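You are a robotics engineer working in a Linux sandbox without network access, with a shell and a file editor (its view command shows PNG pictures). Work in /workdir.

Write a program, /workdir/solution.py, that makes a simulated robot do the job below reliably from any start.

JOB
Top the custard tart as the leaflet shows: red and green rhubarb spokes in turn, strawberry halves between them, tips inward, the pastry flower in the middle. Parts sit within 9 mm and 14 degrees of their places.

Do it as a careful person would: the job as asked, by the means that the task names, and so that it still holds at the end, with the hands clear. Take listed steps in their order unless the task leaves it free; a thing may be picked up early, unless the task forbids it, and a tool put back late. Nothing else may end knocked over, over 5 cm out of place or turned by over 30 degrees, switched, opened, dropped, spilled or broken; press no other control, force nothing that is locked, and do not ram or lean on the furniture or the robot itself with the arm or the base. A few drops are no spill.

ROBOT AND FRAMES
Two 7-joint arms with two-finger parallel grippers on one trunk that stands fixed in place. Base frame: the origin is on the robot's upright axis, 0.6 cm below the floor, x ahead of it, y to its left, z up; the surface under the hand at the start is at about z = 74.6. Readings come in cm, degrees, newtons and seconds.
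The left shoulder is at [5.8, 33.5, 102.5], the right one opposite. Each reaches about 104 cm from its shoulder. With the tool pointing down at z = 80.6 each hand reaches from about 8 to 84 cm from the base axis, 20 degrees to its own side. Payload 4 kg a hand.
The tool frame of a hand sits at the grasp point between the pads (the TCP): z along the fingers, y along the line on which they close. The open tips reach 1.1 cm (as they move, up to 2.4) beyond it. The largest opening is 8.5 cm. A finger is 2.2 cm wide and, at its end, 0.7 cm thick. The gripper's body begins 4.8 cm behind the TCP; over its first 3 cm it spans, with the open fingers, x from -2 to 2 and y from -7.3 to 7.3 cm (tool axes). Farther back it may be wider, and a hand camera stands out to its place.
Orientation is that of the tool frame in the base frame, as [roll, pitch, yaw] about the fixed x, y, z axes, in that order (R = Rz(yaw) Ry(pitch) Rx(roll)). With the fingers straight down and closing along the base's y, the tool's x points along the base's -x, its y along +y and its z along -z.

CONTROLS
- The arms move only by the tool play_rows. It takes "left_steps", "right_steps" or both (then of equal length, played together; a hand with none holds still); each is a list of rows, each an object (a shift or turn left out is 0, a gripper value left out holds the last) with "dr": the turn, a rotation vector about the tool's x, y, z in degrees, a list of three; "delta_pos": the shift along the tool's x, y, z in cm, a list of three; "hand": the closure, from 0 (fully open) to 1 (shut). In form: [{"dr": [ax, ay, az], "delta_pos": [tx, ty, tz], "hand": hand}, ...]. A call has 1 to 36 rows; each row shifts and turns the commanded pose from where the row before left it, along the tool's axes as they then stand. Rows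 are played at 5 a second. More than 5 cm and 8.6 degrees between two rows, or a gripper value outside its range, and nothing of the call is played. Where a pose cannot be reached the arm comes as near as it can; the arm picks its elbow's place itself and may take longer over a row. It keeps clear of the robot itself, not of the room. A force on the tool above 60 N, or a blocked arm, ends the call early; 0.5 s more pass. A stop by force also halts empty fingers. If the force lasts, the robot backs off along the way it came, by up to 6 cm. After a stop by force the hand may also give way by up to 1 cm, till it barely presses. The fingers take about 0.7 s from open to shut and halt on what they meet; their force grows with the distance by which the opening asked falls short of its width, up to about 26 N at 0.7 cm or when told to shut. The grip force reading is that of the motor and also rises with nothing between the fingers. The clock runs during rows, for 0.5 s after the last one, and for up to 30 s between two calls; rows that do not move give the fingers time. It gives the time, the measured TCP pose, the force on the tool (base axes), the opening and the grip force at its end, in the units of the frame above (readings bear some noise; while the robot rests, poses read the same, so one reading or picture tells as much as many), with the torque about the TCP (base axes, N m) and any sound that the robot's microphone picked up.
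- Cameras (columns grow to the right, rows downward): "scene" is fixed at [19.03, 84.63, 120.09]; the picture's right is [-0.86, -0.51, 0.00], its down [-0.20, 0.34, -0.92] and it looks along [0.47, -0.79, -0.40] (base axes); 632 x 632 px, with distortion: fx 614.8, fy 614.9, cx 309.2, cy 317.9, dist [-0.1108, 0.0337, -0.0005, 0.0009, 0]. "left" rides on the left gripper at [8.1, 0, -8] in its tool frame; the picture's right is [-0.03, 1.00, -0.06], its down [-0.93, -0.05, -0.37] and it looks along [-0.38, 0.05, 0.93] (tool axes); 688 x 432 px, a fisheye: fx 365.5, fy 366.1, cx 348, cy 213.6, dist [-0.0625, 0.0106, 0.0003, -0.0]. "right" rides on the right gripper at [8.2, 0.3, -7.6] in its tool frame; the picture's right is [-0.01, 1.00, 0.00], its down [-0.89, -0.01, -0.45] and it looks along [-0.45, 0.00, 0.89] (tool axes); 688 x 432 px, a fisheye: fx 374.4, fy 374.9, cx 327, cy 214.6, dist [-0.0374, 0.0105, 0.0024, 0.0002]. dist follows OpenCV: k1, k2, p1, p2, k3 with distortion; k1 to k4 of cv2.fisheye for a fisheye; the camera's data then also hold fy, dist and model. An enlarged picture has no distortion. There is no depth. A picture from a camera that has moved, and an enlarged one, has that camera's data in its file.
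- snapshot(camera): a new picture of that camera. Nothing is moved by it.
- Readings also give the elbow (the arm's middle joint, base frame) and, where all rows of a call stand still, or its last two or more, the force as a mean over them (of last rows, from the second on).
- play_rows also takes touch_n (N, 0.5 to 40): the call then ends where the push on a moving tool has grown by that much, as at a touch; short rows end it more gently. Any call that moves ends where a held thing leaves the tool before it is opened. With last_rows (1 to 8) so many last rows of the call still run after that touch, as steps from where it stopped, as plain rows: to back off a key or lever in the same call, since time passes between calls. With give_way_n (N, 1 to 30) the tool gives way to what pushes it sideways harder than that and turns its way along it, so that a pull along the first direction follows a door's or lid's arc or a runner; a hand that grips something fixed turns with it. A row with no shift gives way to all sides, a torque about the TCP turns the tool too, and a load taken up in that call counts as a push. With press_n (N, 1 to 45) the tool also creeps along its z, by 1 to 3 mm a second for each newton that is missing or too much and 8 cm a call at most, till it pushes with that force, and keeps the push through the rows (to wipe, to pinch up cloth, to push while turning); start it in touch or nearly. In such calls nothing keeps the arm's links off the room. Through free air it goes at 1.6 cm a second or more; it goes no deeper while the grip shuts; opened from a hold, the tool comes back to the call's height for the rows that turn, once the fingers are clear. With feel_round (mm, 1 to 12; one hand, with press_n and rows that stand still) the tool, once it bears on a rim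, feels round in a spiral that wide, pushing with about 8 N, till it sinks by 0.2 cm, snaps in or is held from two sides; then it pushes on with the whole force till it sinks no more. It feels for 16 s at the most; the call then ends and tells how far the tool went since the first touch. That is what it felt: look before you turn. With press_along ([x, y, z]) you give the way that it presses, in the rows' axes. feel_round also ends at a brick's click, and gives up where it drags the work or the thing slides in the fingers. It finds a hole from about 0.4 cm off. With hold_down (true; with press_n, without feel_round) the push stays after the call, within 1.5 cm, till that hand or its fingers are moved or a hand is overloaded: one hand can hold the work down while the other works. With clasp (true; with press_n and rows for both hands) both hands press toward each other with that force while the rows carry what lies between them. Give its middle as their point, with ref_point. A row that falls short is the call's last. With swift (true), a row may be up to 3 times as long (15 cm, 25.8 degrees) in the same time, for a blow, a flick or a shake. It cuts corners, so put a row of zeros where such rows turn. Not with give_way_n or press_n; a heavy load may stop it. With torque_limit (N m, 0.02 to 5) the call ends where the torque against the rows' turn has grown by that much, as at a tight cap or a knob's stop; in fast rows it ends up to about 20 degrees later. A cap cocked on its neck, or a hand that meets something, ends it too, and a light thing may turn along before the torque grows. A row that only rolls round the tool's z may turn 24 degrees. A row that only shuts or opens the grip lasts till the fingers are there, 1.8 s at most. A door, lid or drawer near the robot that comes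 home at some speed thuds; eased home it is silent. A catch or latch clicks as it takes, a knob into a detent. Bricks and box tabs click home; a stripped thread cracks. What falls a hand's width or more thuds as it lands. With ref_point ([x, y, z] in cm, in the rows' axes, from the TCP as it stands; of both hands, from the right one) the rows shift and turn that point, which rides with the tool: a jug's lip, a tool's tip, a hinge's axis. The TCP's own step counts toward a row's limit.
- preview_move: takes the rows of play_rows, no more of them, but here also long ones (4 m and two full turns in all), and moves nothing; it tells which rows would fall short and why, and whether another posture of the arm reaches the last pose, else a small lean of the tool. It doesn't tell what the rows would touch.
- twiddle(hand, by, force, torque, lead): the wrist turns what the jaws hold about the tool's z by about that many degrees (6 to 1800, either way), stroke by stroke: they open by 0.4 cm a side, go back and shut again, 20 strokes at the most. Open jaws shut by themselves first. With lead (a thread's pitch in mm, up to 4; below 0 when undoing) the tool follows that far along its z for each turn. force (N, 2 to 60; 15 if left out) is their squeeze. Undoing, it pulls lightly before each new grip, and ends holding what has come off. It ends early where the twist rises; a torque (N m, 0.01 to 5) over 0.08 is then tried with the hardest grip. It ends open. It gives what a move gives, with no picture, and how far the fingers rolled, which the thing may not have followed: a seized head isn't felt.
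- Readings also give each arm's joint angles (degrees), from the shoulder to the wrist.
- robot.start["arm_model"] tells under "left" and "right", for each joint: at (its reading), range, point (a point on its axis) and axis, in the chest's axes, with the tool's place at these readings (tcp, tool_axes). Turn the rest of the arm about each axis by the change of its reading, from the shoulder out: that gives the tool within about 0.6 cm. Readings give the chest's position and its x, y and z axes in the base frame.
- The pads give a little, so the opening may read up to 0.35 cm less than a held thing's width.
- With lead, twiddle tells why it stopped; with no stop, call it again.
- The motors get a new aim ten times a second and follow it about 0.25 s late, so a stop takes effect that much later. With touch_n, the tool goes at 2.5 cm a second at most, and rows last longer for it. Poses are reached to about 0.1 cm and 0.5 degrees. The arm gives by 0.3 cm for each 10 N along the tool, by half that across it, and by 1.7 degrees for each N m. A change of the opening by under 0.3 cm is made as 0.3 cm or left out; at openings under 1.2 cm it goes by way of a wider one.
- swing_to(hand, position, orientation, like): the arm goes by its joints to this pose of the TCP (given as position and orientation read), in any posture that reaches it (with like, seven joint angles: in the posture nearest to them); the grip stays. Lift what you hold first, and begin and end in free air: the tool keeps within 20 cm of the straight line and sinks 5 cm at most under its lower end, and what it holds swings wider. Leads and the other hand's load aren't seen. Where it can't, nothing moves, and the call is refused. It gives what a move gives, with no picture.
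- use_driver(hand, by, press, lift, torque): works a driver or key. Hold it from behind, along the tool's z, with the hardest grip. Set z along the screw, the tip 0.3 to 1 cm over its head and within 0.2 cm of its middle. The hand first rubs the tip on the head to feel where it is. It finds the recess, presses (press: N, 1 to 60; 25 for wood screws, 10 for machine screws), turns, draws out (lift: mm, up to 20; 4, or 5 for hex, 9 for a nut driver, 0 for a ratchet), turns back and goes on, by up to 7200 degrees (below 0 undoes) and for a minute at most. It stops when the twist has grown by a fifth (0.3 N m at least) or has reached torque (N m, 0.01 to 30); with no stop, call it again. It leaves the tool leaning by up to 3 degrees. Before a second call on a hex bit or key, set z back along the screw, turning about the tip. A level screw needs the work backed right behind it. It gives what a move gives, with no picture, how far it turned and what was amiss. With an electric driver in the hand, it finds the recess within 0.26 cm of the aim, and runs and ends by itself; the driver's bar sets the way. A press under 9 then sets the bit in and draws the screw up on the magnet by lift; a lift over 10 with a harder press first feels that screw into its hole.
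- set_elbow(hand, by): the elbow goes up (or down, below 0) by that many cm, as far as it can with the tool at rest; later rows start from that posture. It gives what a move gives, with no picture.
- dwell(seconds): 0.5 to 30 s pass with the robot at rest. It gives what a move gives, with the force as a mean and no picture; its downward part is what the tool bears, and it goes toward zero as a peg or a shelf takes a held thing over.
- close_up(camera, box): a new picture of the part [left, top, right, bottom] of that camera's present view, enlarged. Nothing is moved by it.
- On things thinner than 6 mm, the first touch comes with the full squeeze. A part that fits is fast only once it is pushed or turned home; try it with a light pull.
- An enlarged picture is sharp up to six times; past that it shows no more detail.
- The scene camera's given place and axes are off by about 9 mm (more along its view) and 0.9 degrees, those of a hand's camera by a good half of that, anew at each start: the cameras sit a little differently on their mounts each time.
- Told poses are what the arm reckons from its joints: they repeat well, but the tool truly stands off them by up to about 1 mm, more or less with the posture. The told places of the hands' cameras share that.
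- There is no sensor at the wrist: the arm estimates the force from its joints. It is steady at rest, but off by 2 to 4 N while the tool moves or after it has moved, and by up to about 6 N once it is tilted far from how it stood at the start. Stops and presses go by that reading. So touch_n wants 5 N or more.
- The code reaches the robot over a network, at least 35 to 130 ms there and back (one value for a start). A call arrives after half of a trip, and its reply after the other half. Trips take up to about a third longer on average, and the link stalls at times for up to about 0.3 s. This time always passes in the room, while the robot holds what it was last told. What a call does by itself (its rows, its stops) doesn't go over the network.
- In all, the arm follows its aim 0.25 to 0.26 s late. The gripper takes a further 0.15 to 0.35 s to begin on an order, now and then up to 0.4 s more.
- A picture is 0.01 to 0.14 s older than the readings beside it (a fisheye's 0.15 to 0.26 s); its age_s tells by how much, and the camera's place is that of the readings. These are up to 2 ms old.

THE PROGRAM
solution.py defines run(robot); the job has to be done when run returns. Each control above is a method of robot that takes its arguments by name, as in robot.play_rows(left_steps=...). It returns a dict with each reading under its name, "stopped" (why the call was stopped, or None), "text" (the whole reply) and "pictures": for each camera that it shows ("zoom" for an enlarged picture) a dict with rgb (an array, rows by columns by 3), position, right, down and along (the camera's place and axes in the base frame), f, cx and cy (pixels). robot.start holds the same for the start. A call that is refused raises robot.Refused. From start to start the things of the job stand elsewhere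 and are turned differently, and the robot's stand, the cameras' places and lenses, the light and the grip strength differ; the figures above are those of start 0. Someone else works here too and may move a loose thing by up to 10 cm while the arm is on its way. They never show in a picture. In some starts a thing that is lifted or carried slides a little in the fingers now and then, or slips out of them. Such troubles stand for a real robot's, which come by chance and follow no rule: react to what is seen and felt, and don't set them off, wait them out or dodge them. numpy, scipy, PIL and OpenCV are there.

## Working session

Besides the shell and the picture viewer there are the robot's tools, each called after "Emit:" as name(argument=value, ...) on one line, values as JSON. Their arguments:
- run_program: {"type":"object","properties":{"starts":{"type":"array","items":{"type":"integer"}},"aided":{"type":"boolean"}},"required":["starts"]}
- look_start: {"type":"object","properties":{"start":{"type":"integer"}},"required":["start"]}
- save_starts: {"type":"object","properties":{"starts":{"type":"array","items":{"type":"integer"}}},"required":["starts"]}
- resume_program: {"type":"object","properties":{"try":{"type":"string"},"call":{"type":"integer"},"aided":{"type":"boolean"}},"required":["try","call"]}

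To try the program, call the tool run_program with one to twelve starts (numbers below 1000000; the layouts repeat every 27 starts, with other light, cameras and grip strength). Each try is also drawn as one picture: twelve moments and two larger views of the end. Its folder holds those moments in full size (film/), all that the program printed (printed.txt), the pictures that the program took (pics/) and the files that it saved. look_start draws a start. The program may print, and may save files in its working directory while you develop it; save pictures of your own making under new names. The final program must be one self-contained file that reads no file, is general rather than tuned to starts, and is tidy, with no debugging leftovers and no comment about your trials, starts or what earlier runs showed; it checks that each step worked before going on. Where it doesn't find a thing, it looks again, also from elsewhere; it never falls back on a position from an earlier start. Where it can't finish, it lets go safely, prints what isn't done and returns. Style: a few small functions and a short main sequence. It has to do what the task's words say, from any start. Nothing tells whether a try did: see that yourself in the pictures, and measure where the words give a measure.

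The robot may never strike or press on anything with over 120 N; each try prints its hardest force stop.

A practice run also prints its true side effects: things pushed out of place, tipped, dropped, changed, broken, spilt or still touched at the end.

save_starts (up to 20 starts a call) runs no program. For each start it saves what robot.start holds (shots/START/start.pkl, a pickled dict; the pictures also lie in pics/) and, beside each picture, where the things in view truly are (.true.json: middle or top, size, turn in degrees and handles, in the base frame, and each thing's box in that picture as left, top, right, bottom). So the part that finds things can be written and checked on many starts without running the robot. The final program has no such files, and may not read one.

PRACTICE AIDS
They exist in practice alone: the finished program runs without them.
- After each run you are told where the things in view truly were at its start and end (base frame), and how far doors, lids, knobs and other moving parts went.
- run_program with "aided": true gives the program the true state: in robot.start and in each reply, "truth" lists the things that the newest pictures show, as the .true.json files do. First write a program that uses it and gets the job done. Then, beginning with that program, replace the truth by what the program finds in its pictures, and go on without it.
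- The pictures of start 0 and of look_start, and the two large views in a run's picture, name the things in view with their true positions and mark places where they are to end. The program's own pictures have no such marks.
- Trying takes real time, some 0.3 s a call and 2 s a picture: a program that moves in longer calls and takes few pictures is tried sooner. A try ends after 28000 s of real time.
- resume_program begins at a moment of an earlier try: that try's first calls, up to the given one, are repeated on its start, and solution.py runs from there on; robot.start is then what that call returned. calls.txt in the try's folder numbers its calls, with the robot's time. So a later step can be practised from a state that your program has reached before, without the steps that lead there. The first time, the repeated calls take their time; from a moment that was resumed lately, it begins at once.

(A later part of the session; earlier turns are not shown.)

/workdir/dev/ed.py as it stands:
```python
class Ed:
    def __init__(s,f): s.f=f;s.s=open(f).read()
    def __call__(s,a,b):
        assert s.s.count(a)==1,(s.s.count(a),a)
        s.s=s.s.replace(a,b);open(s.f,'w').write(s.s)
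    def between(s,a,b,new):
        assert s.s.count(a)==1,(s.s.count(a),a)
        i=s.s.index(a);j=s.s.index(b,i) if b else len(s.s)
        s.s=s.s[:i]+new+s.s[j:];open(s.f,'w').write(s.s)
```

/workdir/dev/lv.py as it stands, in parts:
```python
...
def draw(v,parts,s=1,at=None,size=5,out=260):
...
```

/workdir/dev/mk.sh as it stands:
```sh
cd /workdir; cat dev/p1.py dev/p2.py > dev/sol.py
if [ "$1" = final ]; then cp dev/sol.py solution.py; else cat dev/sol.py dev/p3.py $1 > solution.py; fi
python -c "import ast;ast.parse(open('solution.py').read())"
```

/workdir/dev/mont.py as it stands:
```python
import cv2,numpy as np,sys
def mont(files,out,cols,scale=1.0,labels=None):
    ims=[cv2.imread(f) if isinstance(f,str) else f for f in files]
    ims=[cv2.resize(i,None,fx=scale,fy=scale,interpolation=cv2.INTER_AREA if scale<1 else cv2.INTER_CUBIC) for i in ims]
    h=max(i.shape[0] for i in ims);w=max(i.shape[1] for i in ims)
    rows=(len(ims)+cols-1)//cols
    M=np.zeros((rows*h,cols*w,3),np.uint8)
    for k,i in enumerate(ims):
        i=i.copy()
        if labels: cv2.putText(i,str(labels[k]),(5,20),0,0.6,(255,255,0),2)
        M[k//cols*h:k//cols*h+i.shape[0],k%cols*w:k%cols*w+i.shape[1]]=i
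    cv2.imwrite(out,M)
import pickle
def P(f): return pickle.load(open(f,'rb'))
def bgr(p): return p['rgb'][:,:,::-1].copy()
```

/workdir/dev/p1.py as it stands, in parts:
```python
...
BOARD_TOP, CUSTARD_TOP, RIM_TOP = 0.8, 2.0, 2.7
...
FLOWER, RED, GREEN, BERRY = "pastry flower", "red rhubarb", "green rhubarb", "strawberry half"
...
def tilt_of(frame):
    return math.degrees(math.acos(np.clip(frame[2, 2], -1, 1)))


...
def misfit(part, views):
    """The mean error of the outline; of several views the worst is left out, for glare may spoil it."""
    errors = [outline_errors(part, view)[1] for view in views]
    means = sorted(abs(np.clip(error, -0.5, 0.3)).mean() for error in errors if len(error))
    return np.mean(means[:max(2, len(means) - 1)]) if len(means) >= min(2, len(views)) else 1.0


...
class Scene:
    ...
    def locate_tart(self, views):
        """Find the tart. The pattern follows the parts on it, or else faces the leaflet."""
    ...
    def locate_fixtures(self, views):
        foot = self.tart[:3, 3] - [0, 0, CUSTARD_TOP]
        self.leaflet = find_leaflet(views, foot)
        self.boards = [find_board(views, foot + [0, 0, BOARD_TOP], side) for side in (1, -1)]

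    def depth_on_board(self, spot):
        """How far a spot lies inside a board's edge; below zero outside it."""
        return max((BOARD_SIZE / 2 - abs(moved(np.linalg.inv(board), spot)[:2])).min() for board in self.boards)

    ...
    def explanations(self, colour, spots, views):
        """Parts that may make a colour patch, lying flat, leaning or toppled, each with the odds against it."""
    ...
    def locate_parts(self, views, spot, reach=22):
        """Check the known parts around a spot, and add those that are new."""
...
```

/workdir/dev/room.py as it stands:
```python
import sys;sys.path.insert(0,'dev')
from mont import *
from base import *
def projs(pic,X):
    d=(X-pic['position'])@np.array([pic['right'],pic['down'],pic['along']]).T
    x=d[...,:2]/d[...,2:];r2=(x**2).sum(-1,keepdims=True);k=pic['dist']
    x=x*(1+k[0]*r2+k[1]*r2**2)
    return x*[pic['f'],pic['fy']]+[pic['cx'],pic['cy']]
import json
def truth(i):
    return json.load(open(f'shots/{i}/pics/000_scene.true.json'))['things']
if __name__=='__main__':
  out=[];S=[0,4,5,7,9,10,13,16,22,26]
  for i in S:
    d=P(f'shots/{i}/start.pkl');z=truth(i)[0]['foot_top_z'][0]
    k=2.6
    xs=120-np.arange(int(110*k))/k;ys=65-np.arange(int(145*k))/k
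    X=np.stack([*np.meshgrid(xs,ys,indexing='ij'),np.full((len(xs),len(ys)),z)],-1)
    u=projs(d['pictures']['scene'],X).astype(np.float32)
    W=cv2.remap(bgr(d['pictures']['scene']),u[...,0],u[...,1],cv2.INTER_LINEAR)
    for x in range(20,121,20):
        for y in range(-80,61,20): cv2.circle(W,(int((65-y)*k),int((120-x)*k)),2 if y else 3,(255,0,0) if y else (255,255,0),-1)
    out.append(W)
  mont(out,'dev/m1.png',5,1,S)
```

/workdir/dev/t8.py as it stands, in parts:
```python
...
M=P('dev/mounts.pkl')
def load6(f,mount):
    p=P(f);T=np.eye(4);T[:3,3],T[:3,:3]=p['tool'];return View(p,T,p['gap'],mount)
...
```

```bash
cd /workdir; cat dev/p2.py
```

```text
# ---------------------------------------------------------------- the arms

UPPER_ARM, FOREARM, HAND_LENGTH = 42.08, 31.44, 30.95
JOINT_LOW, JOINT_HIGH = np.array([[-90, -30, -1, 18, -75, 15, -168], [90, 120, 1, 140, 75, 112, 168]])
TOUCH_FORCE, HOLD_FORCE = 6, 1.3


class Trouble(Exception):
    """The job cannot go on."""


def tool_pose(position, yaw, lean=0, roll=0):
    """Fingers down, the camera looking toward yaw; a lean points the fingers that way too."""
    return pose(position, yaw, -lean, roll) @ pose(pitch=180)


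def shifted(tool, shift):
    return pose(shift) @ tool


class Arm:
    def __init__(self, robot, name):
        self.robot, self.name, self.side = robot, name, 1 if name == "left" else -1
        self.shoulder = np.add(robot.start["chest position"], [6, 33 * self.side, 0])
        self.mount, self.partner = np.eye(4), None
        self.berth, self.parked = np.array([40, 3 + 30 * self.side, 98]), False
        self.note(robot.start)

    def note(self, reply):
        """Keep the readings of a reply; true if its call ran to the end."""
        position, angles, self.joints, self.gap, self.grip_force = (
            reply[f"{self.name}_{key}"] for key in ("position", "orientation", "joint angles", "finger_gap", "finger_force"))
        self.tool = pose(position, *angles[::-1])
        return reply.get("stopped") is None

    def heading(self, points):
        return np.degrees(np.arctan2(points[..., 1] - self.shoulder[1], points[..., 0] - self.shoulder[0]))

    def joints_for(self, tool):
        """The joint angles for a tool pose, with the elbow up."""
        wrist = moved(tool, [0, 0, -HAND_LENGTH])
        stretch, heading = np.linalg.norm(wrist - self.shoulder, axis=-1), self.heading(wrist)
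        elbow = np.arccos(np.clip((stretch ** 2 - UPPER_ARM ** 2 - FOREARM ** 2) / (2 * UPPER_ARM * FOREARM), -1, 1))
        slope = (np.arccos((wrist[..., 2] - self.shoulder[2]) / stretch)
                 - np.arctan2(FOREARM * np.sin(elbow), UPPER_ARM + FOREARM * np.cos(elbow)))
        hand = np.linalg.inv(pose(yaw=heading, pitch=np.degrees(slope + elbow))) @ tool @ pose(yaw=180)
        twist, bend, spin = Rotation.from_matrix(hand[..., :3, :3]).as_euler("ZYZ", degrees=True).T
        return np.stack([-self.side * heading, np.degrees(slope), 0 * slope, np.degrees(elbow),
                         self.side * twist, bend, self.side * spin], -1)

    def tool_at(self, joints):
        heading, slope, _, elbow, twist, bend, spin = joints.T
        return (pose(self.shoulder, -self.side * heading, slope) @ pose([0, 0, UPPER_ARM], 0, elbow)
                @ pose([0, 0, FOREARM], self.side * twist, bend) @ pose([0, 0, HAND_LENGTH], self.side * spin + 180))

    def reaches(self, tool):
        joints = self.joints_for(tool)
        return ((joints > JOINT_LOW) & (joints < JOINT_HIGH)).all(-1)

    def drawn_in(self, tool, distance):
        return shifted(tool, moved(pose(yaw=self.heading(tool[:3, 3])), [-distance, 0, 0]))

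    def swing(self, tool):
        angles = Rotation.from_matrix(tool[:3, :3]).as_euler("xyz", degrees=True)
        try:
            return self.note(self.robot.swing_to(hand=self.name, position=tool[:3, 3].tolist(),
                                                 orientation=angles.tolist(), like=self.joints_for(tool).tolist()))
        except self.robot.Refused:
            return False

    def play(self, rows, **options):
        return self.note(self.robot.play_rows(**{f"{self.name}_steps": rows}, **options))

    def glide(self, tool, step=1.0, **options):
        """Move straight to a pose nearby, by at most step cm a row."""
        way = np.linalg.inv(self.tool) @ tool
        turn = Rotation.from_matrix(way[:3, :3]).as_rotvec(degrees=True)
        count = int(np.clip(math.ceil(max(np.linalg.norm(way[:3, 3]) / step, np.linalg.norm(turn) / 6)), 1, 35))
        rows = [{"dr": (turn / count).tolist(),
                 "delta_pos": Rotation.from_rotvec(-turn * i / count, degrees=True).apply(way[:3, 3] / count).tolist()}
                for i in range(count)]
        return self.play(rows + [{"delta_pos": [0, 0, 0]}], **options)

    def lower(self, tool, step=0.15):
        """Go down gently. Give None on arrival, or the height at which the hand twice met something."""
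        touches = []
        while len(touches) < 4:
            if self.glide(tool, step, touch_n=TOUCH_FORCE):
                return None
            touches.append(self.tool[2, 3])
            if any(abs(touches[-1] - earlier) < 0.2 for earlier in touches[:-1]):
                break
            self.glide(shifted(self.tool, [0, 0, 0.6]))
        self.glide(shifted(self.tool, [0, 0, 0.1]))
        return touches[-1]

    def open_to(self, gap):
        self.play([{"hand": float(np.clip(1 - gap / FULL_GAP, 0, 1))}] * 3)

    def squeeze(self, width):
        """Close step by step until the fingers hold a part lightly; false if they meet nothing."""
        for gap in width + 0.32 - 0.32 * np.arange(5):
            self.open_to(gap)
            if self.grip_force > HOLD_FORCE:
                return True
        return False

    def holds(self):
        return self.grip_force > 0.4

    def look(self):
        self.note(self.robot.dwell(seconds=0.5))
        return View(self.robot.snapshot(camera=self.name)["pictures"][self.name], self.tool, self.gap, self.mount)

    def rise_to(self, height):
        if self.tool[2, 3] < height - 3:
            self.swing(shifted(self.drawn_in(self.tool, 5), [0, 0, height - self.tool[2, 3]]))

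    def park(self, spin=0):
        """Go out of the other arm's way."""
        if not self.parked:
            self.rise_to(self.berth[2] - 7)
            self.parked = self.swing(tool_pose(self.berth, self.heading(self.berth) + 180 - self.side * spin))

    def take_turn(self):
        self.partner.park()
        self.parked = False


# ---------------------------------------------------------------- room for the hand

CARRY_HEIGHT, VIEW_HEIGHT, SIDE_LIMIT = 8.3, 21, 56          # of the TCP over the table; of the hand beside the tart
HAND_BALLS = np.array([(8.5, 0, -9, 3), (5, 0, -12, 3), (7, 0, -19, 3.5), (-5, 0, -11.5, 2.2), (0, 4.8, -5.2, 2.6),
                       (0, -4.8, -5.2, 2.6), (0, 0, -5, 2.6), (0, 0, -11, 4.5), (0, 0, -19, 5.5), (0, 0, -29, 6)])


def hover(scene, tool):
    """The pose at carrying height above a tool pose."""
    raised = tool.copy()
    raised[..., 2, 3] = scene.table + CARRY_HEIGHT
    return raised


def obstacles(scene, except_for=()):
    """Points on the boards, the rim, the leaflet and the parts."""
    rim = np.vstack([ring(radius, RIM_TOP - CUSTARD_TOP, 240) for radius in (RIM_INNER - 0.05, 10.85, RIM_OUTER + 0.1)])
    sheet = grid((0, -LEAFLET_WIDTH / 2 - 1), (LEAFLET_HEIGHT + 1, LEAFLET_WIDTH / 2 + 1.5), 0, 0.7).reshape(-1, 3)
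    sheet = sheet[:, [0, 1, 0]] * [LEAFLET_BACK / LEAFLET_HEIGHT, 1, 1]
    tops = [moved(board, grid(-BOARD_SIZE / 2, BOARD_SIZE / 2 + 0.1, 0, 1 / 3).reshape(-1, 3)) for board in scene.boards]
    return np.vstack([*tops, moved(scene.tart, rim), moved(scene.leaflet, sheet),
                      *(part.body[::2] for part in scene.parts if part not in except_for)])


def hand_room(scene, arm, tools, points):
    """For each tool pose, how far the gripper's body, camera and wrist stay from everything."""
    middles = moved(tools, HAND_BALLS[:, :3])
    room = np.min([cKDTree(points).query(middles, distance_upper_bound=9)[0], middles[..., 2] - scene.table,
                   SIDE_LIMIT - abs(middles[..., 1] - scene.tart[1, 3]), apart(middles, arm.partner.berth) - 19], 0)
    return (room - HAND_BALLS[:, 3]).min(-1)


def finger_room(tools, points, width, opening):
    """For each tool pose, how far the fingers stay from the points while they open beyond a width."""
    points = points[apart(points, tools[:, :3, 3].mean(0)) < width / 2 + 4]
    local = moved(np.linalg.inv(tools), points)
    x, y, z = abs(local[..., 0]), abs(local[..., 1]) - width / 2, local[..., 2] - tip_reach(width)
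    room = np.full(len(tools), 1.0)
    for half, thickness, back in ((1.1, 0.7, 0), (1.4, 1.9, 1.8)):
        beyond = np.stack([x - half, np.maximum(y - opening / 2 - thickness, -y), z + back])
        distance = np.linalg.norm(np.maximum(beyond, 0), axis=0) + np.minimum(beyond.max(0), 0)
        room = np.minimum(room, distance.min(-1, initial=1))
    return room


def travel(arm, scene, goal):
    """Swing to a pose, drawing the hand in and up on the way as far as it takes to clear everything."""
    arm.take_turn()
    points, routes = obstacles(scene), []
    for distance, rise in ((0, 0), (0, 2.5), (6, 2.5), (12, 5), (12, 12)):
        ends = [shifted(arm.drawn_in(tool, distance), [0, 0, np.clip(scene.table + CARRY_HEIGHT + rise - tool[2, 3], 0, rise)])
                for tool in (arm.tool, goal)]
        path = arm.tool_at(np.linspace(*map(arm.joints_for, ends), 20)[1:-1])
        room = min(hand_room(scene, arm, path, points).min(), path[:, 2, 3].min() - scene.table - CARRY_HEIGHT + 2.5, 1.5)
        routes.append((room, ends + [goal] if rise else [goal]))
    return all(arm.swing(tool) for tool in max(routes, key=lambda route: route[0])[1])


# ---------------------------------------------------------------- choosing the next move

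Grip = namedtuple("Grip", "axis along width cost")      # the closing direction and the pads' place in a part's frame
Move = namedtuple("Move", "cost arm part width pick drop result")


def make_grips(turns, alongs, width, cost):
    return [Grip(pose(yaw=turn)[:3, 0], along, width, cost + abs(along - alongs[0])) for turn in turns for along in alongs]


STICK_GRIPS = make_grips((90, 270), (0, 1.2, -1.2), 1.8, 0) + make_grips((0, 180), (0,), 5.8, 1.5)
GRIPS = {FLOWER: make_grips(np.arange(22.5, 360, 45), (0,), 4.7, 0), RED: STICK_GRIPS, GREEN: STICK_GRIPS,
         BERRY: make_grips((90, 270), (-0.5, -0.8, -1.1), 2.8, 0) + make_grips((0, 180), (0,), 3.2, 2)
         + make_grips((45, 135, 225, 315), (-0.2,), 3.2, 4)}
LEAN, ROLL, RISE = np.array(list(itertools.product(range(-56, 36, 7), (0, -6, 6), (0, 0.35, 0.85)))).T
STANCE_COST = (LEAN / 20) ** 2 + abs(ROLL) / 4 + 6 * RISE
PICK_OPENING, DROP_OPENING, REGRIP_COST, IMPOSSIBLE = 0.8, 0.3, 4, 1000.0


def fingertip_depth(tools, width):
    """The height of the lowest corner of the fingertips."""
    corners = [(x, y * (width / 2 + 0.9), tip_reach(width)) for x in (-1.1, 1.1) for y in (-1, 1)]
    return moved(tools, corners)[..., 2].min(-1)


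def grasps(part, grip):
    """The tool poses, one for each stance, that take a part by a grip."""
    axis, point = part.pose[:3, :3] @ grip.axis, moved(part.pose, [grip.along, 0, 0.5])
    tools = tool_pose((0, 0, 0), math.degrees(math.atan2(axis[1], axis[0])) - 90, LEAN, ROLL)
    pads = moved(tools, [0, 0, tip_reach(grip.width)]) + tools[:, :3, 0] * np.clip(LEAN / 40, -1.1, 1.1)[:, None]
    floor = part.body[abs((part.body - point) @ np.cross(axis, [0, 0, 1])) < 1.1, 2].min()
    tools[:, 2, 3] = floor + 0.15 + RISE - fingertip_depth(tools, grip.width)
    tools[:, :2, 3] = (point - pads)[:, :2]
    return tools


def pose_costs(scene, arms, tools, points, width, opening):
    """For each arm and tool pose, how awkward it is to go down there."""
    tight = 0.5 - finger_room(tools, points[points[:, 2] > fingertip_depth(tools, width).min() + 0.1], width, opening)
    cost = 20 * np.maximum(tight, 0) ** 2 + IMPOSSIBLE * (tight > 0.65)
    for failed in scene.failures:
        cost += 2.5 * (apart(tools[:, :3, 3], failed[:3, 3]) < 2) * (abs(tools[:, :3, 1] @ failed[:3, 1]) > 0.9)
    near = np.array([2 - hand_room(scene, arm, tools, points) for arm in arms])
    reached = np.array([arm.reaches(tools) & arm.reaches(hover(scene, tools)) for arm in arms])
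    return cost + np.maximum(near, 0) ** 2 + IMPOSSIBLE * ((near > 1.8) | ~reached)


def options(scene, arms, part, points, opening):
    """The tool poses for a part, by grip and stance, and their costs by grip, arm and stance."""
    tools = [grasps(part, grip) for grip in GRIPS[part.kind]]
    return np.array(tools), np.array([pose_costs(scene, arms, poses, points, grip.width, opening)
                                      for poses, grip in zip(tools, GRIPS[part.kind])])


def pick_options(scene, arms, part):
    tools, costs = options(scene, arms, part, obstacles(scene, [part]), PICK_OPENING)
    for cost, grip in zip(costs, GRIPS[part.kind]):
        slope = abs(part.pose[2, :3] @ grip.axis)
        cost += grip.cost + STANCE_COST + (8 * slope ** 2 if slope < 0.7 else IMPOSSIBLE)
    return tools, costs


def drop_options(scene, arms, place, points):
    """As options, for each of the ways round in which a part fills the place."""
    turned = [Part(place.kind, place.pose @ pose(yaw=turn)) for turn in range(0, 360, place.shape.symmetry)]
    return [(result, *options(scene, arms, result, points, 0)) for result in turned]


def direct_move(arms, part, picks, drops):
    """The best way from where a part lies straight to a place."""
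    costs = np.array([picks[1] + costs for _, _, costs in drops]) + IMPOSSIBLE * (abs(LEAN) > 30)
    way, grip, arm, stance = np.unravel_index(costs.argmin(), costs.shape)
    result, tools, _ = drops[way]
    return Move(costs.min() + IMPOSSIBLE * (tilt_of(part.pose) > 5), arms[arm], part, GRIPS[part.kind][grip].width,
                picks[0][grip, stance], tools[grip, stance], result)


def free_spot(scene):
    """A bare spot on the table in front of the tart, which both arms reach."""
    spots = np.array([scene.tart[:3, 3] + [x, y, -CUSTARD_TOP] for x in (-20, -26) for y in (0, 8, -8)])
    return spots[np.minimum(cKDTree(obstacles(scene)).query(spots)[0], 7).argmax()]


def regrip_move(scene, arms, part, picks):
    """The best way to lay a part on a free spot, as nearly upright as the wrist can turn it."""
    up = part.pose[:3, :3] @ ([0.17, 0, 0.98] if tilt_of(part.pose) > 140 else [0, 0, 1])      # over the blunt end
    upright = up @ picks[0][..., :3, :3] @ tool_pose((0, 0, 0), 0, LEAN, ROLL)[:, 2, :3].T
    tilts = np.degrees(np.arccos(np.clip(upright, -1, 1)))
    costs = picks[1] + 0.4 * np.maximum(tilts.min(-1) - max(20, tilt_of(part.pose) - 90), 0)[:, None]
    grip, arm, stance = np.unravel_index(costs.argmin(), costs.shape)
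    width, pick = GRIPS[part.kind][grip].width, picks[0][grip, stance]
    held = np.linalg.inv(pick) @ part.pose
    tools = np.vstack([tool_pose((0, 0, 0), yaw, LEAN, ROLL) for yaw in range(0, 360, 30)])
    lowest = np.minimum(moved(tools @ held, part.shape.body)[..., 2].min(-1), fingertip_depth(tools, width) - 0.15)
    tools[:, :3, 3] = free_spot(scene) - np.column_stack([(tools @ held)[:, :2, 3], lowest])
    drop_costs = (pose_costs(scene, [arms[arm]], tools, obstacles(scene, [part]), width, PICK_OPENING)[0]
                  + np.tile(tilts[grip, stance], 12) + abs((tools @ held)[:, 0, 0]))
    drop = tools[drop_costs.argmin()]
    result = Part(part.kind, pose([*(drop @ held)[:2, 3], scene.table], yaw_of(drop @ held)))
    return Move(costs.min() + REGRIP_COST + IMPOSSIBLE * (drop_costs.min() > IMPOSSIBLE), arms[arm], part, width,
                pick, drop, result)


def best_move(scene, arms, parts, goals):
    """Share the parts out among the places, and give the easiest of those moves."""
    points = obstacles(scene, parts)
    all_drops = [drop_options(scene, arms, place, points) for place in goals]
    moves = []
    for part in parts:
        picks = pick_options(scene, arms, part)
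        regrip = regrip_move(scene, arms, part, picks)
        moves.append([min(direct_move(arms, part, picks, drops),
                          regrip._replace(cost=regrip.cost + min((costs + STANCE_COST).min() for _, _, costs in drops)),
                          key=lambda move: move.cost) for drops in all_drops] or [regrip])
    pairs = linear_sum_assignment([[min(move.cost, IMPOSSIBLE) for move in row] for row in moves])
    return min((moves[i][j] for i, j in zip(*pairs)), key=lambda move: move.cost)


def next_move(scene, arms):
    """First clear what lies amiss on the tart, then follow the leaflet; failing that, move what is in the way."""
    kind = scene.open_places()[0].kind
    goals = [place for place in scene.open_places() if place.kind == kind]
    loose = scene.loose_parts()
    wanted = [part for part in loose if part.kind == kind]
    choices = [([part], goals if part in wanted else []) for part in loose if scene.on_tart(part.middle)]
    choices += [(wanted, goals)] if wanted else []
    choices += [([part], []) for part in loose if any(0 < apart(part.middle, other.middle) < 6 for other in wanted)]
    moves = (best_move(scene, arms, *choice) for choice in choices)
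    return next((move for move in moves if move.cost < 40), None)


# ---------------------------------------------------------------- looking round

NOMINAL_TABLE, STRAIGHT_AHEAD = 74.6, (64, 3)
SEARCH_SPOTS = [(0, 0), (0, 26), (0, -26), (-20, 0), (-16, 32), (-16, -32), (14, 34), (14, -34)]     # from the tart


def look_round(arm, spot, table, twist=0):
    """Pictures of a spot from four sides."""
    arm.take_turn()
    arm.rise_to(table + VIEW_HEIGHT - 3)
    views = []
    for spin in sorted(np.array([-135, -45, 45, 135]) + twist, reverse=arm.joints[6] > 0):
        yaw = arm.heading(spot) + 180 - arm.side * spin
        tool = tool_pose(moved(pose([*spot[:2], table], yaw), [-4, 0, VIEW_HEIGHT]), yaw)
        if not arm.swing(arm.drawn_in(tool, max(apart(tool[:3, 3], arm.shoulder) - 67, 0))):
            raise Trouble(f"the {arm.name} arm met something on its way")
        views.append(arm.look())
    return views


def inspect(scene, arms, spot, twist=0):
    """Bring what is known around a spot up to date."""
    arm = min(arms, key=lambda arm: apart(spot, arm.shoulder) + 5 * arm.parked)
    arm.open_to(FULL_GAP)
    views = look_round(arm, spot, scene.table, twist)
    if apart(spot, scene.tart[:3, 3]) < 8:
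        scene.locate_tart(views)
    scene.locate_parts(views, spot[:2])


def search(scene, arms, near):
    """Look near a spot, and then farther and farther off until no part is missing."""
    middle = scene.tart[:2, 3]
    spots = [middle + np.clip(near[:2] - middle, (-22, -34), (14, 34))]
    for spot in spots + sorted(middle + SEARCH_SPOTS, key=lambda spot: apart(spot, near)):
        inspect(scene, arms, spot, twist=wrap(17 * len(scene.failures), 44))
        if not scene.lacks_parts():
            break


def feel_table(arm, spot):
    """The table's height, by touch."""
    arm.open_to(2.8)
    tool = tool_pose([*spot, NOMINAL_TABLE + tip_reach(2.8)], arm.heading(spot) + 180)
    arm.swing(shifted(tool, [0, 0, 7]))
    arm.glide(shifted(tool, [0, 0, 2.5]))
    for depth in (0.5, 3.5):
        if (touch := arm.lower(shifted(tool, [0, 0, -depth]), step=0.1)) is not None:
            arm.glide(shifted(arm.tool, [0, 0, 6]), 2)
            return touch - tip_reach(2.8)
    raise Trouble("the table top was not felt")


def survey(arms):
    """Feel the table, calibrate the hand cameras, and find the tart, the leaflet, the boards and the parts."""
    for arm in arms:
        arm.park(spin=np.clip(arm.joints[6], -150, 150))
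    first = look_round(arms[0], np.array(STRAIGHT_AHEAD), NOMINAL_TABLE)
    middle = rough_tart(first, NOMINAL_TABLE + CUSTARD_TOP)[:2]
    scene = Scene(feel_table(arms[0], middle - [24, 0]))
    tart_views, side_views, sides = {}, {}, {arm: middle + [0, 26 * arm.side] for arm in arms}
    for arm in arms:
        arm.berth = np.array([32, middle[1] + 32 * arm.side, scene.table + 24])
        arm.open_to(FULL_GAP)
        tart_views[arm] = first if arm is arms[0] else look_round(arm, middle, scene.table)
        side_views[arm] = look_round(arm, sides[arm], scene.table)
        arm.mount = rough_mount(tart_views[arm] + side_views[arm], scene.table + 1.15)
        for view in tart_views[arm] + side_views[arm]:
            view.set_mount(arm.mount)
    over_tart, beside = sum(tart_views.values(), []), sum(side_views.values(), [])
    for final in (False, True):
        if not scene.locate_tart(over_tart):
            raise Trouble("the tart was not found")
        scene.locate_fixtures(over_tart + beside)
        scene.parts = []
        for arm in arms:
            scene.locate_parts(side_views[arm], sides[arm], 26)
            if not final:
                own = [part for part in scene.parts if apart(part.middle, sides[arm]) < 26]
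                arm.mount = refine_mount(arm.mount, tart_views[arm] + side_views[arm], own)
    return scene


# ---------------------------------------------------------------- moving a part

def let_go(arm, scene):
    """Open just enough to free what is held, and rise clear of it."""
    arm.open_to(arm.gap + 0.55)
    arm.glide(shifted(arm.tool, [0, 0, 1.5]), 0.4)
    arm.glide(hover(scene, arm.tool), 1.5)


def pick_up(scene, move):
    """Look at the part once more, then grip it lightly and lift it."""
    arm, part, expected = move.arm, move.part, move.part.pose
    if not travel(arm, scene, hover(scene, move.pick)):
        return False
    arm.open_to(move.width + PICK_OPENING)
    if not scene.confirm(part, [arm.look()]):
        return False
    tool = part.pose @ np.linalg.inv(expected) @ move.pick
    arm.glide(shifted(tool, [0, 0, 2]))
    touch = arm.lower(tool)
    if touch is not None and touch > tool[2, 3] + 0.5 or not arm.squeeze(move.width):
        let_go(arm, scene)
        return False
    scene.parts.remove(part)
    arm.glide(hover(scene, arm.tool))
    return True


def put_down(scene, move):
    """Carry the part to its place, set it down gently and look how it lies."""
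    arm = move.arm
    if not (arm.holds() and travel(arm, scene, hover(scene, move.drop)) and arm.holds()):
        if arm.holds():
            arm.lower(shifted(arm.tool, [0, 0, scene.table + 0.2 - fingertip_depth(arm.tool, arm.gap)]))
        let_go(arm, scene)
        return False
    view = arm.look()
    arm.glide(shifted(move.drop, [0, 0, 1.8]))
    arm.lower(shifted(move.drop, [0, 0, 0.1]))
    let_go(arm, scene)
    scene.parts.append(move.result)
    return scene.confirm(move.result, [arm.look()])


def top_tart(scene, arms):
    for _ in range(70):
        if not scene.open_places():
            inspect(scene, arms, scene.tart[:3, 3])
            if not scene.open_places():
                return
        move = next_move(scene, arms)
        if move is None:
            scene.failures.append(np.eye(4))
            search(scene, arms, scene.tart[:3, 3])
            if next_move(scene, arms) is None:
                raise Trouble("no way")
        elif not (pick_up(scene, move) and put_down(scene, move)):
            scene.failures.append(move.pick)
            search(scene, arms, move.arm.tool[:3, 3])


def run(robot):
    arms = left, right = Arm(robot, "left"), Arm(robot, "right")
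    left.partner, right.partner = right, left
    try:
        scene = survey(arms)
        top_tart(scene, arms)
    except (Trouble, robot.Refused) as trouble:
        print("Not done:", trouble)
    for arm in arms:
        arm.park()
```

```bash
cd /workdir; cat dev/p3.py dev/lv.py; ls runs; ls dev
```

```text
# ---- development logging only
import pickle, time, contextlib, traceback, json
np.set_printoptions(precision=2, suppress=True, linewidth=200)
_S = dict(n=0, t=0, truth=None, views=[])
def _log(*a): print(f"[{_S['t']:.0f}s #{_S['n']}]", *a, file=_S['f'], flush=True)
def _d(T): return f"{T[:3,3]} y{yaw_of(T):.0f} t{min(tilt_of(T),180-tilt_of(T)) if T[2,2]<-.3 else tilt_of(T):.0f}"
class _Robot:
    def __init__(s, r): s._r = r; s.start = r.start; s.Refused = r.Refused
    def __getattr__(s, k):
        def call(**kw):
            _S['n'] += 1
            try: r = getattr(s._r, k)(**kw)
            except s.Refused as e: _log('REFUSED', k, str(kw)[:300], e); raise
            _S['t'] = r.get('time_s', _S['t'])
            if k == 'snapshot': _S['truth'] = r.get('truth')
            else:
                x = [l for l in r['text'].split('\n') if l and not l.startswith(('time_s', 'left_', 'right_', 'chest')) and 'joints allow' not in l]
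                if r.get('stopped') or x: _log('NOTE', k, str(r.get('stopped') or x).split('; the comm')[0])
            return r
        return call
def _true(p):
    T = _S['truth']
    if isinstance(T, dict): T = T.get('things') or sum((v if isinstance(v, list) else v.get('things', []) for v in T.values()), [])
    if not T: return ''
    t = min(T, key=lambda t: np.linalg.norm(p.middle - t['centre']) + 9 * (t['name'][:3] != p.kind[:3]))
    return f"vs-true {p.middle - t['centre']} y{wrap(yaw_of(p.pose) - t['yaw'], p.shape.symmetry):.0f} T{t['tilt']}" if t['name'][:3] == p.kind[:3] else ''
def _wrap(owner, name, after):
    f = owner[name] if isinstance(owner, dict) else getattr(owner, name)
    def g(*a, **k):
        t = time.process_time(); r = f(*a, **k); after(r, time.process_time() - t, *a, **k); return r
    owner.__setitem__(name, g) if isinstance(owner, dict) else setattr(owner, name, g)
def _look(v, dt, arm):
    v.n = _S['n']
    pickle.dump(dict(pic={k: x for k, x in v.picture.items() if k != 'rgb'}, tool=v.tool, gap=arm.gap, mount=arm.mount, hand=arm.name, truth=_S['truth'],
                     scene=_S.get('scene') and dict(table=_S['scene'].table, tart=_S['scene'].tart, leaflet=_S['scene'].leaflet, parts=[(p.kind, p.pose) for p in _S['scene'].parts]),
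                     move=_S.get('move')), open(f"v{_S['n']:04d}.pkl", 'wb'))
_wrap(Arm, 'look', _look)
_wrap(Arm, 'squeeze', lambda r, dt, a, w: _log(' squeeze', r, w, 'gap', a.gap, 'F', a.grip_force))
_wrap(Arm, 'lower', lambda r, dt, a, tool, **k: _log(' lower', r, 'err', a.tool[:3, 3] - tool[:3, 3], 'gap', a.gap, 'F', a.grip_force))
_confirm = Scene.confirm
def _c(s, p, V):
    m, y = p.middle, yaw_of(p.pose); r = _confirm(s, p, V)
    W = [v.without([q for q in s.parts if q is not p]) for v in V]; q = p if r else fit(p, W, LEVEL)
    if len(V) == 1 or not r or apart(m, q.middle) > .25:
        _log(' confirm' if r else ' LOST', len(V), p.kind[:3], 'shift', (q.middle - m)[:2], f"y{wrap(yaw_of(q.pose) - y):.0f} mis {misfit(q, W):.3f}", _true(q))
    return r
Scene.confirm = _c
_lp = Scene.locate_parts
def _l(s, V, *a):
    old = list(s.parts); t = time.process_time(); _lp(s, V, *a)
    _log('locate', a, len(s.parts), '%.1fs' % (time.process_time() - t))
    if _S.get('scene'):
        for p in s.parts:
            if p not in old: _log('  NEW', p.kind[:3], _d(p.pose), '%.0f %.3f' % (tilt_of(p.pose), misfit(p, V)), _true(p))
Scene.locate_parts = _l
_G = globals()
def _sv(s, dt, arms):
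    _S['scene'] = s; _log('table', s.table, 'tart', _d(s.tart), 'leaflet', _d(s.leaflet), 'boards', len(s.boards), [a.mount[:3, 3] for a in arms], '%.0fs' % dt)
    for p in s.parts: _log('  part', p.kind[:3], _d(p.pose))
    pickle.dump(dict(boards=s.boards, mounts={a.name: a.mount for a in arms}, table=s.table), open('survey.pkl', 'wb'))
_wrap(_G, 'survey', _sv)
def _nm(m, dt, s, arms):
    if m is None: return _log('NO MOVE')
    _S['move'] = dict(kind=m.part.kind, part=m.part.pose, pick=m.pick, drop=m.drop, result=m.result.pose.copy(), width=m.width)
    _log('MOVE' if s.on_tart(m.result.middle) else 'RELAY', m.arm.name, m.part.kind[:3], f'c{m.cost:.1f} w{m.width}', 'part', _d(m.part.pose), 'pick', _d(m.pick), 'drop', _d(m.drop), '%.1fs' % dt)
_wrap(_G, 'next_move', _nm)
_wrap(_G, 'fit_rim', lambda r, dt, V, m: _log(' rim', len(V), r[0][:2], (r[0] - m)[:2], 'q%.2f' % r[2]))
_wrap(_G, 'pick_up', lambda r, dt, *a: r or _log('PICK FAILED'))
_wrap(_G, 'put_down', lambda r, dt, *a: r or _log('PUT FAILED'))
_run = run
def run(robot):
    _S['f'] = open('log.txt', 'w'); t = time.time()
    try: _run(_Robot(robot))
    except Exception: _log(traceback.format_exc())
    s = _S.get('scene')
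    if s:
        E = [min((apart(p.middle, q.middle), abs(wrap(yaw_of(p.pose) - yaw_of(q.pose), p.shape.symmetry))) for p in s.parts) for q in places(s.tart)]
        _log('END open', len(s.open_places()), 'max', np.max(E, 0), 'fail', len(s.failures), 'real %.0f' % (time.time() - t))
    r = robot.snapshot(camera='scene')
    if r.get('truth'): json.dump(r['truth'], open('end.json', 'w'))
import sys;sys.path.insert(0,'dev')
import glob,time,json,os,pickle
from mont import mont,P,bgr
from sol import *
np.set_printoptions(precision=2,suppress=True,linewidth=200)
def numbers(d): return sorted(int(f[-8:-4]) for f in glob.glob(d+'/v*.pkl'))
def load(d,n):
    r=P(f'{d}/v{n:04d}.pkl');pic=dict(r['pic'])
    if 'rgb' not in pic:
        fs=sorted((f for f in glob.glob(d+'/pics/*t.png') if not os.path.basename(f).startswith('000')),key=lambda f:int(os.path.basename(f).split('_')[0]))
        pic['rgb']=cv2.imread(fs[numbers(d).index(n)])[...,::-1].copy()
    m=P(d+'/survey.pkl')['mounts'][r['hand']] if os.path.exists(d+'/survey.pkl') else r['mount']
    v=View(pic,r['tool'],r['gap'],m);v.r=r;v.n=n;return v
def things(T):
    if isinstance(T, dict): T = T.get('things') or sum((v if isinstance(v, list) else v.get('things', []) for v in T.values()), [])
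    return T
def draw(v,parts,s=1,at=None,size=5,out=260):
    im=cv2.resize(bgr(v.picture),None,fx=s,fy=s,interpolation=cv2.INTER_CUBIC)
    for m,c in((v.edges['red'],(255,255,255)),(v.edges['green'],(255,0,255)),(v.free.astype(np.float32)-.5,(0,255,255))):
        cs,_=cv2.findContours((cv2.resize(m,None,fx=s,fy=s)<0).astype(np.uint8),cv2.RETR_LIST,cv2.CHAIN_APPROX_NONE);cv2.drawContours(im,cs,-1,c,1)
    for p,c in zip(parts,[(255,200,0),(0,0,0)]*20 if len(parts)==2 else [(255,200,0)]*40):
        for u in v.project(outline_errors(p,v)[0]): cv2.circle(im,tuple(int(x) for x in (u+.5)*s),1 if s>1 else 0,c,-1)
    if at is not None:
        u=(v.project(np.array(at,float))+.5)*s;w=size*v.picture['f']/np.linalg.norm(at-v.eye)*s;k=out/2/w
        im=cv2.warpAffine(im,np.array([[k,0,out/2-k*u[0]],[0,k,out/2-k*u[1]]]),(out,out))
    return im
KIND={'red':RED,'gre':GREEN,'str':BERRY,'pas':FLOWER}
def true_parts(T):
    out=[]
    for t in things(T):
        k=KIND.get(t['name'][:3])
        if k:
            p=Part(k,pose(t['centre'],t['yaw'])@pose(-SHAPES[k].middle));p.tilt=t['tilt'];p.size=t['size'];out.append(p)
    return out
def groups(d,upto=1e9):
    import re
    N=numbers(d);G=[(N[4:8],1),(N[12:16],-1)]
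    for l in open(d+'/log.txt'):
        m=re.match(r'\[\d+s #(\d+)\] locate \(array\(\[(.*?)\]',l)
        if m and N[15]<int(m[1])<upto: i=N.index(int(m[1]));G.append((N[i-3:i+1],np.array(eval(m[2]))))
    return G
003_start0
004_start0
005_start0
006_start1
006_start10
006_start13
006_start2
006_start22
006_start23
006_start24
006_start26
006_start3
006_start4
006_start7
006_start9
007_start0
008_start0
008_start13
008_start2
008_start22
008_start26
008_start4
base.py
col.py
col2.py
ed.py
lv.py
m1.png
m2.png
m3.png
mk.sh
mont.py
mounts.pkl
p1.py
p1_old.py
p2.py
p3.py
plan.py
room.py
scenes.pkl
sol.py
t1.py
t2.py
t3.py
t4.py
t5.py
t6.py
t7.py
t8.py
```

```bash
cd /workdir; export OMP_NUM_THREADS=1; sed -n 270,299p dev/p1.py; python - <<'E'
import sys;sys.path.insert(0,'dev')
from ed import Ed
e=Ed('dev/p1.py')
e("return [self.table] * (depth < doubt - 0.7) + [self.table + BOARD_TOP] * (depth > -doubt)","return [self.table + top for top, fits in ((0, depth < doubt - 0.7), (BOARD_TOP, depth > -doubt)) if fits]")
E
sh dev/mk.sh; time python dev/t8.py 006 008
```

```text
    points = moved(part.pose, shape.points[on_outline])
    seen = view.sees(points)
    points = points[seen & (seen.sum() > 0.3 * len(points))]
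    probes = points + 0.03 * np.eye(4, 3, -1)[:, None]
    error = view.sample(view.edges[shape.colour], probes)
    error = error * np.linalg.norm(points - view.eye, axis=1) / view.picture["f"]
    return points, error[0], (error[1:] - error[0]).T / 0.03


def misfit(part, views):
    """The mean error of the outline; of several views the worst is left out, for glare may spoil it."""
    errors = [outline_errors(part, view)[1] for view in views]
    means = sorted(abs(np.clip(error, -0.5, 0.3)).mean() for error in errors if len(error))
    return np.mean(means[:max(2, len(means) - 1)]) if len(means) >= min(2, len(views)) else 1.0


def robust_weights(errors, scale):
    return 1 / np.sqrt(1 + (errors / scale) ** 2) / 0.15


def fit(part, views, freedom=LOOSE, rounds=12):
    """Shift and turn a part until its outline matches all the views."""
    part, strayed = Part(part.kind, part.pose.copy()), np.zeros(6)
    for scale in np.geomspace(0.5, 0.07, rounds):
        points, errors, slopes = map(np.concatenate, zip(*(outline_errors(part, v) for v in views)))
        pivot, weights = part.middle, robust_weights(errors, scale)
        rows = np.hstack([slopes, np.cross(points - pivot, slopes)]) * weights[:, None]
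        step = -np.linalg.solve(rows.T @ rows + np.diag(freedom ** -2.0 + 2),
                                rows.T @ (errors * weights) + strayed / freedom ** 2)
        strayed += step
1 [17.7  3.6]-3 [ 2.7 26.3]-14 [  2.3 -24.1]-2 8+ | 9+sp
10 [16.6  4.7]1 [-2.  26.6]-14 [  0.2 -23.8]-7 8+ [rr T12/9 y-1 e0.1 d-2.0 55/101/79] | 9+sp
13 [19.   0.8]6 [-1.1 24.6]2 [  6.6 -26.3]29 9+s! [rs T0/20 y-169 e1.2 d-1.9 69/121/150] | 9+sp
2 [14.5  6.3]5 [-1.8 24.6]0 [  1.  -24.2]0 8+ [rr T10/8 y0 e0.1 d-2.2 54/99/87, gg T28/24 y2 e0.1 d-1.6 109/153/113] | 9+s!p
22 [19.9 -0.1]5 [ 0.7 24.7]12 [  3.9 -25. ]-6 8+ [rr T14/10 y-0 e0.2 d-0.9 49/138/116, rr T35/13 y0 e0.1 d-1.3 57/91/77] | 9+sp
23 [20.7 -5.6]0 [ 6.4 26.3]-18 [  3.6 -25.6]6 8+ [gg T9/7 y0 e0.1 d-2.1 58/76/85] | 9+sp [ss T34/28 y2 e0.1 d-0.5 19/85/150]
24 [13.1  0.5]-1 [-1.1 26.5]-26 [ -4.9 -23.9]6 8+ | 9+s!p
26 [18.7  0.5]3 [-1.2 23.3]4 [  2.6 -25.3]-12 8+ [rr T35/9 y1 e0.1 d-1.5 66/134/83] | 9+sp [ss T24/19 y-8 e0.2 d-0.9 33/105/97]
3 [18.6 -3. ]-6 [ 5.3 23.9]-15 [ -0.3 -27.4]9 8+ [rr T13/11 y0 e0.1 d-1.4 46/149/92] | 9+sp [ss T20/15 y1 e0.1 d-1.0 23/153/128]
4 [16.7  4.1]5 [-0.9 24.3]12 [  4.  -25.6]-9 8+ [rr T12/11 y0 e0.1 d-1.2 40/88/97, gg T97/97 y0 e0.1 d-4.5 89/128/53] | 9+sp
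7 [15.3  0.3]1 [-1.5 24. ]-12 [ -2.3 -26.4]10 8+ | 9+sp
9 [18.1  1.6]0 [ 0.9 27.4]10 [ -1.2 -25.4]-15 8+ | 9+sp
0 [15.6 -3. ]-2 [-0.3 26. ]-3 [ -2.1 -24.3]-2 8+ [rr T0/10 y0 e0.1 d-1.5 42/53/69] | 9+sp | 9+sp | 11+s
13 [19.   0.6]6 [-1.3 24.8]2 [  6.6 -26.3]29 8+ | 9+sp | 12+p
2 [14.5  6.5]5 [-1.7 24.6]-2 [  1.  -24.2]0 8+ [rr T10/8 y0 e0.1 d-2.3 48/97/80, rr T0/9 y-1 e0.1 d-1.7 48/61/85, gg T28/18 y2 e0.1 d-1.4 83/122/91] | 9+s!p
22 [19.9 -0.1]6 [ 0.6 24.5]14 [  3.9 -25. ]-6 8+ [rr T35/19 y-0 e0.2 d-1.3 57/98/73, rr T14/12 y-0 e0.1 d-1.0 44/127/90] | 9+sp | 10+p | 7+s | 5+s | 9+s | 4+ | 10+p [ss T0/0 y174 e0.9 d4.4 30/41/125, ss T0/6 y3 e0.2 d2.3 20/49/127]
26 [18.7  0.3]3 [-1.2 23.3]4 [  2.6 -25.3]-12 8+ [rr T35/22 y0 e0.1 d-1.5 61/118/71] | 9+sp [ss T24/19 y-5 e0.2 d-0.9 32/119/102] | 8+p [rr T35/15 y1 e0.1 d-1.5 60/103/68]
4 [16.7  3.9]5 [-0.9 24.3]12 [  4.  -25.6]-9 8+ [rr T12/11 y-0 e0.1 d-1.1 39/133/90, gg T97/97 y0 e0.2 d-4.5 66/91/47] | 9+sp | 8+p [gg T97/97 y-0 e0.1 d-4.5 64/77/43]
real	2m16.917s
user	4m13.071s
sys	0m2.419s
```

```bash
cd /workdir; export OMP_NUM_THREADS=1; cat dev/mont.py; cat > dev/t9.py <<'E'
import sys;sys.path.insert(0,'dev')
from t8 import *
rows=[]
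for i,side in ((13,1),(2,-1),(24,-1)):
    d=f'runs/006_start{i}'
    T0=truth(i);z=T0[0]['foot_top_z'][0];A=[load6(f'{d}/{h}{k}.pkl',M[i,h]) for h in('left','right') for k in range(5)]
    S=Scene(z);S.locate_tart(A);S.locate_fixtures(A);V=A[:4] if side>0 else A[5:9];sp=S.tart[:2,3]+[0,26*side]
    S.locate_parts(V,sp,26);S.locate_parts(V,sp,26)
    p=[p for p in S.parts if p.kind==BERRY and tilt_of(p.pose)>5][0];print(i,p.middle,tilt_of(p.pose),S.depth_on_board(p.middle),[round(misfit(q,V),3) for _,q in S.explanations('red',[p.middle],V)])
    rows.append(np.hstack([draw(v,S.parts,3,p.middle,5,300) for v in V]))
cv2.imwrite('dev/m1.png',np.vstack(rows))
E
python dev/t9.py
```

```text
import cv2,numpy as np,sys
def mont(files,out,cols,scale=1.0,labels=None):
    ims=[cv2.imread(f) if isinstance(f,str) else f for f in files]
    ims=[cv2.resize(i,None,fx=scale,fy=scale,interpolation=cv2.INTER_AREA if scale<1 else cv2.INTER_CUBIC) for i in ims]
    h=max(i.shape[0] for i in ims);w=max(i.shape[1] for i in ims)
    rows=(len(ims)+cols-1)//cols
    M=np.zeros((rows*h,cols*w,3),np.uint8)
    for k,i in enumerate(ims):
        i=i.copy()
        if labels: cv2.putText(i,str(labels[k]),(5,20),0,0.6,(255,255,0),2)
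        M[k//cols*h:k//cols*h+i.shape[0],k%cols*w:k%cols*w+i.shape[1]]=i
    cv2.imwrite(out,M)
import pickle
def P(f): return pickle.load(open(f,'rb'))
def bgr(p): return p['rgb'][:,:,::-1].copy()
13 [77.54 42.56 73.93] 26.501510479888037 -1.7464204363049447 [np.float64(0.093), np.float64(0.131), np.float64(0.151)]
2 [ 53.24 -28.67  74.64] 21.89596512602895 -1.3594771590345047 [np.float64(0.044), np.float64(0.122), np.float64(0.114)]
24 [ 76.46 -24.45  76.14] 8.848353374770735 -0.886153515539597 [np.float64(0.049), np.float64(0.094), np.float64(0.099)]
```

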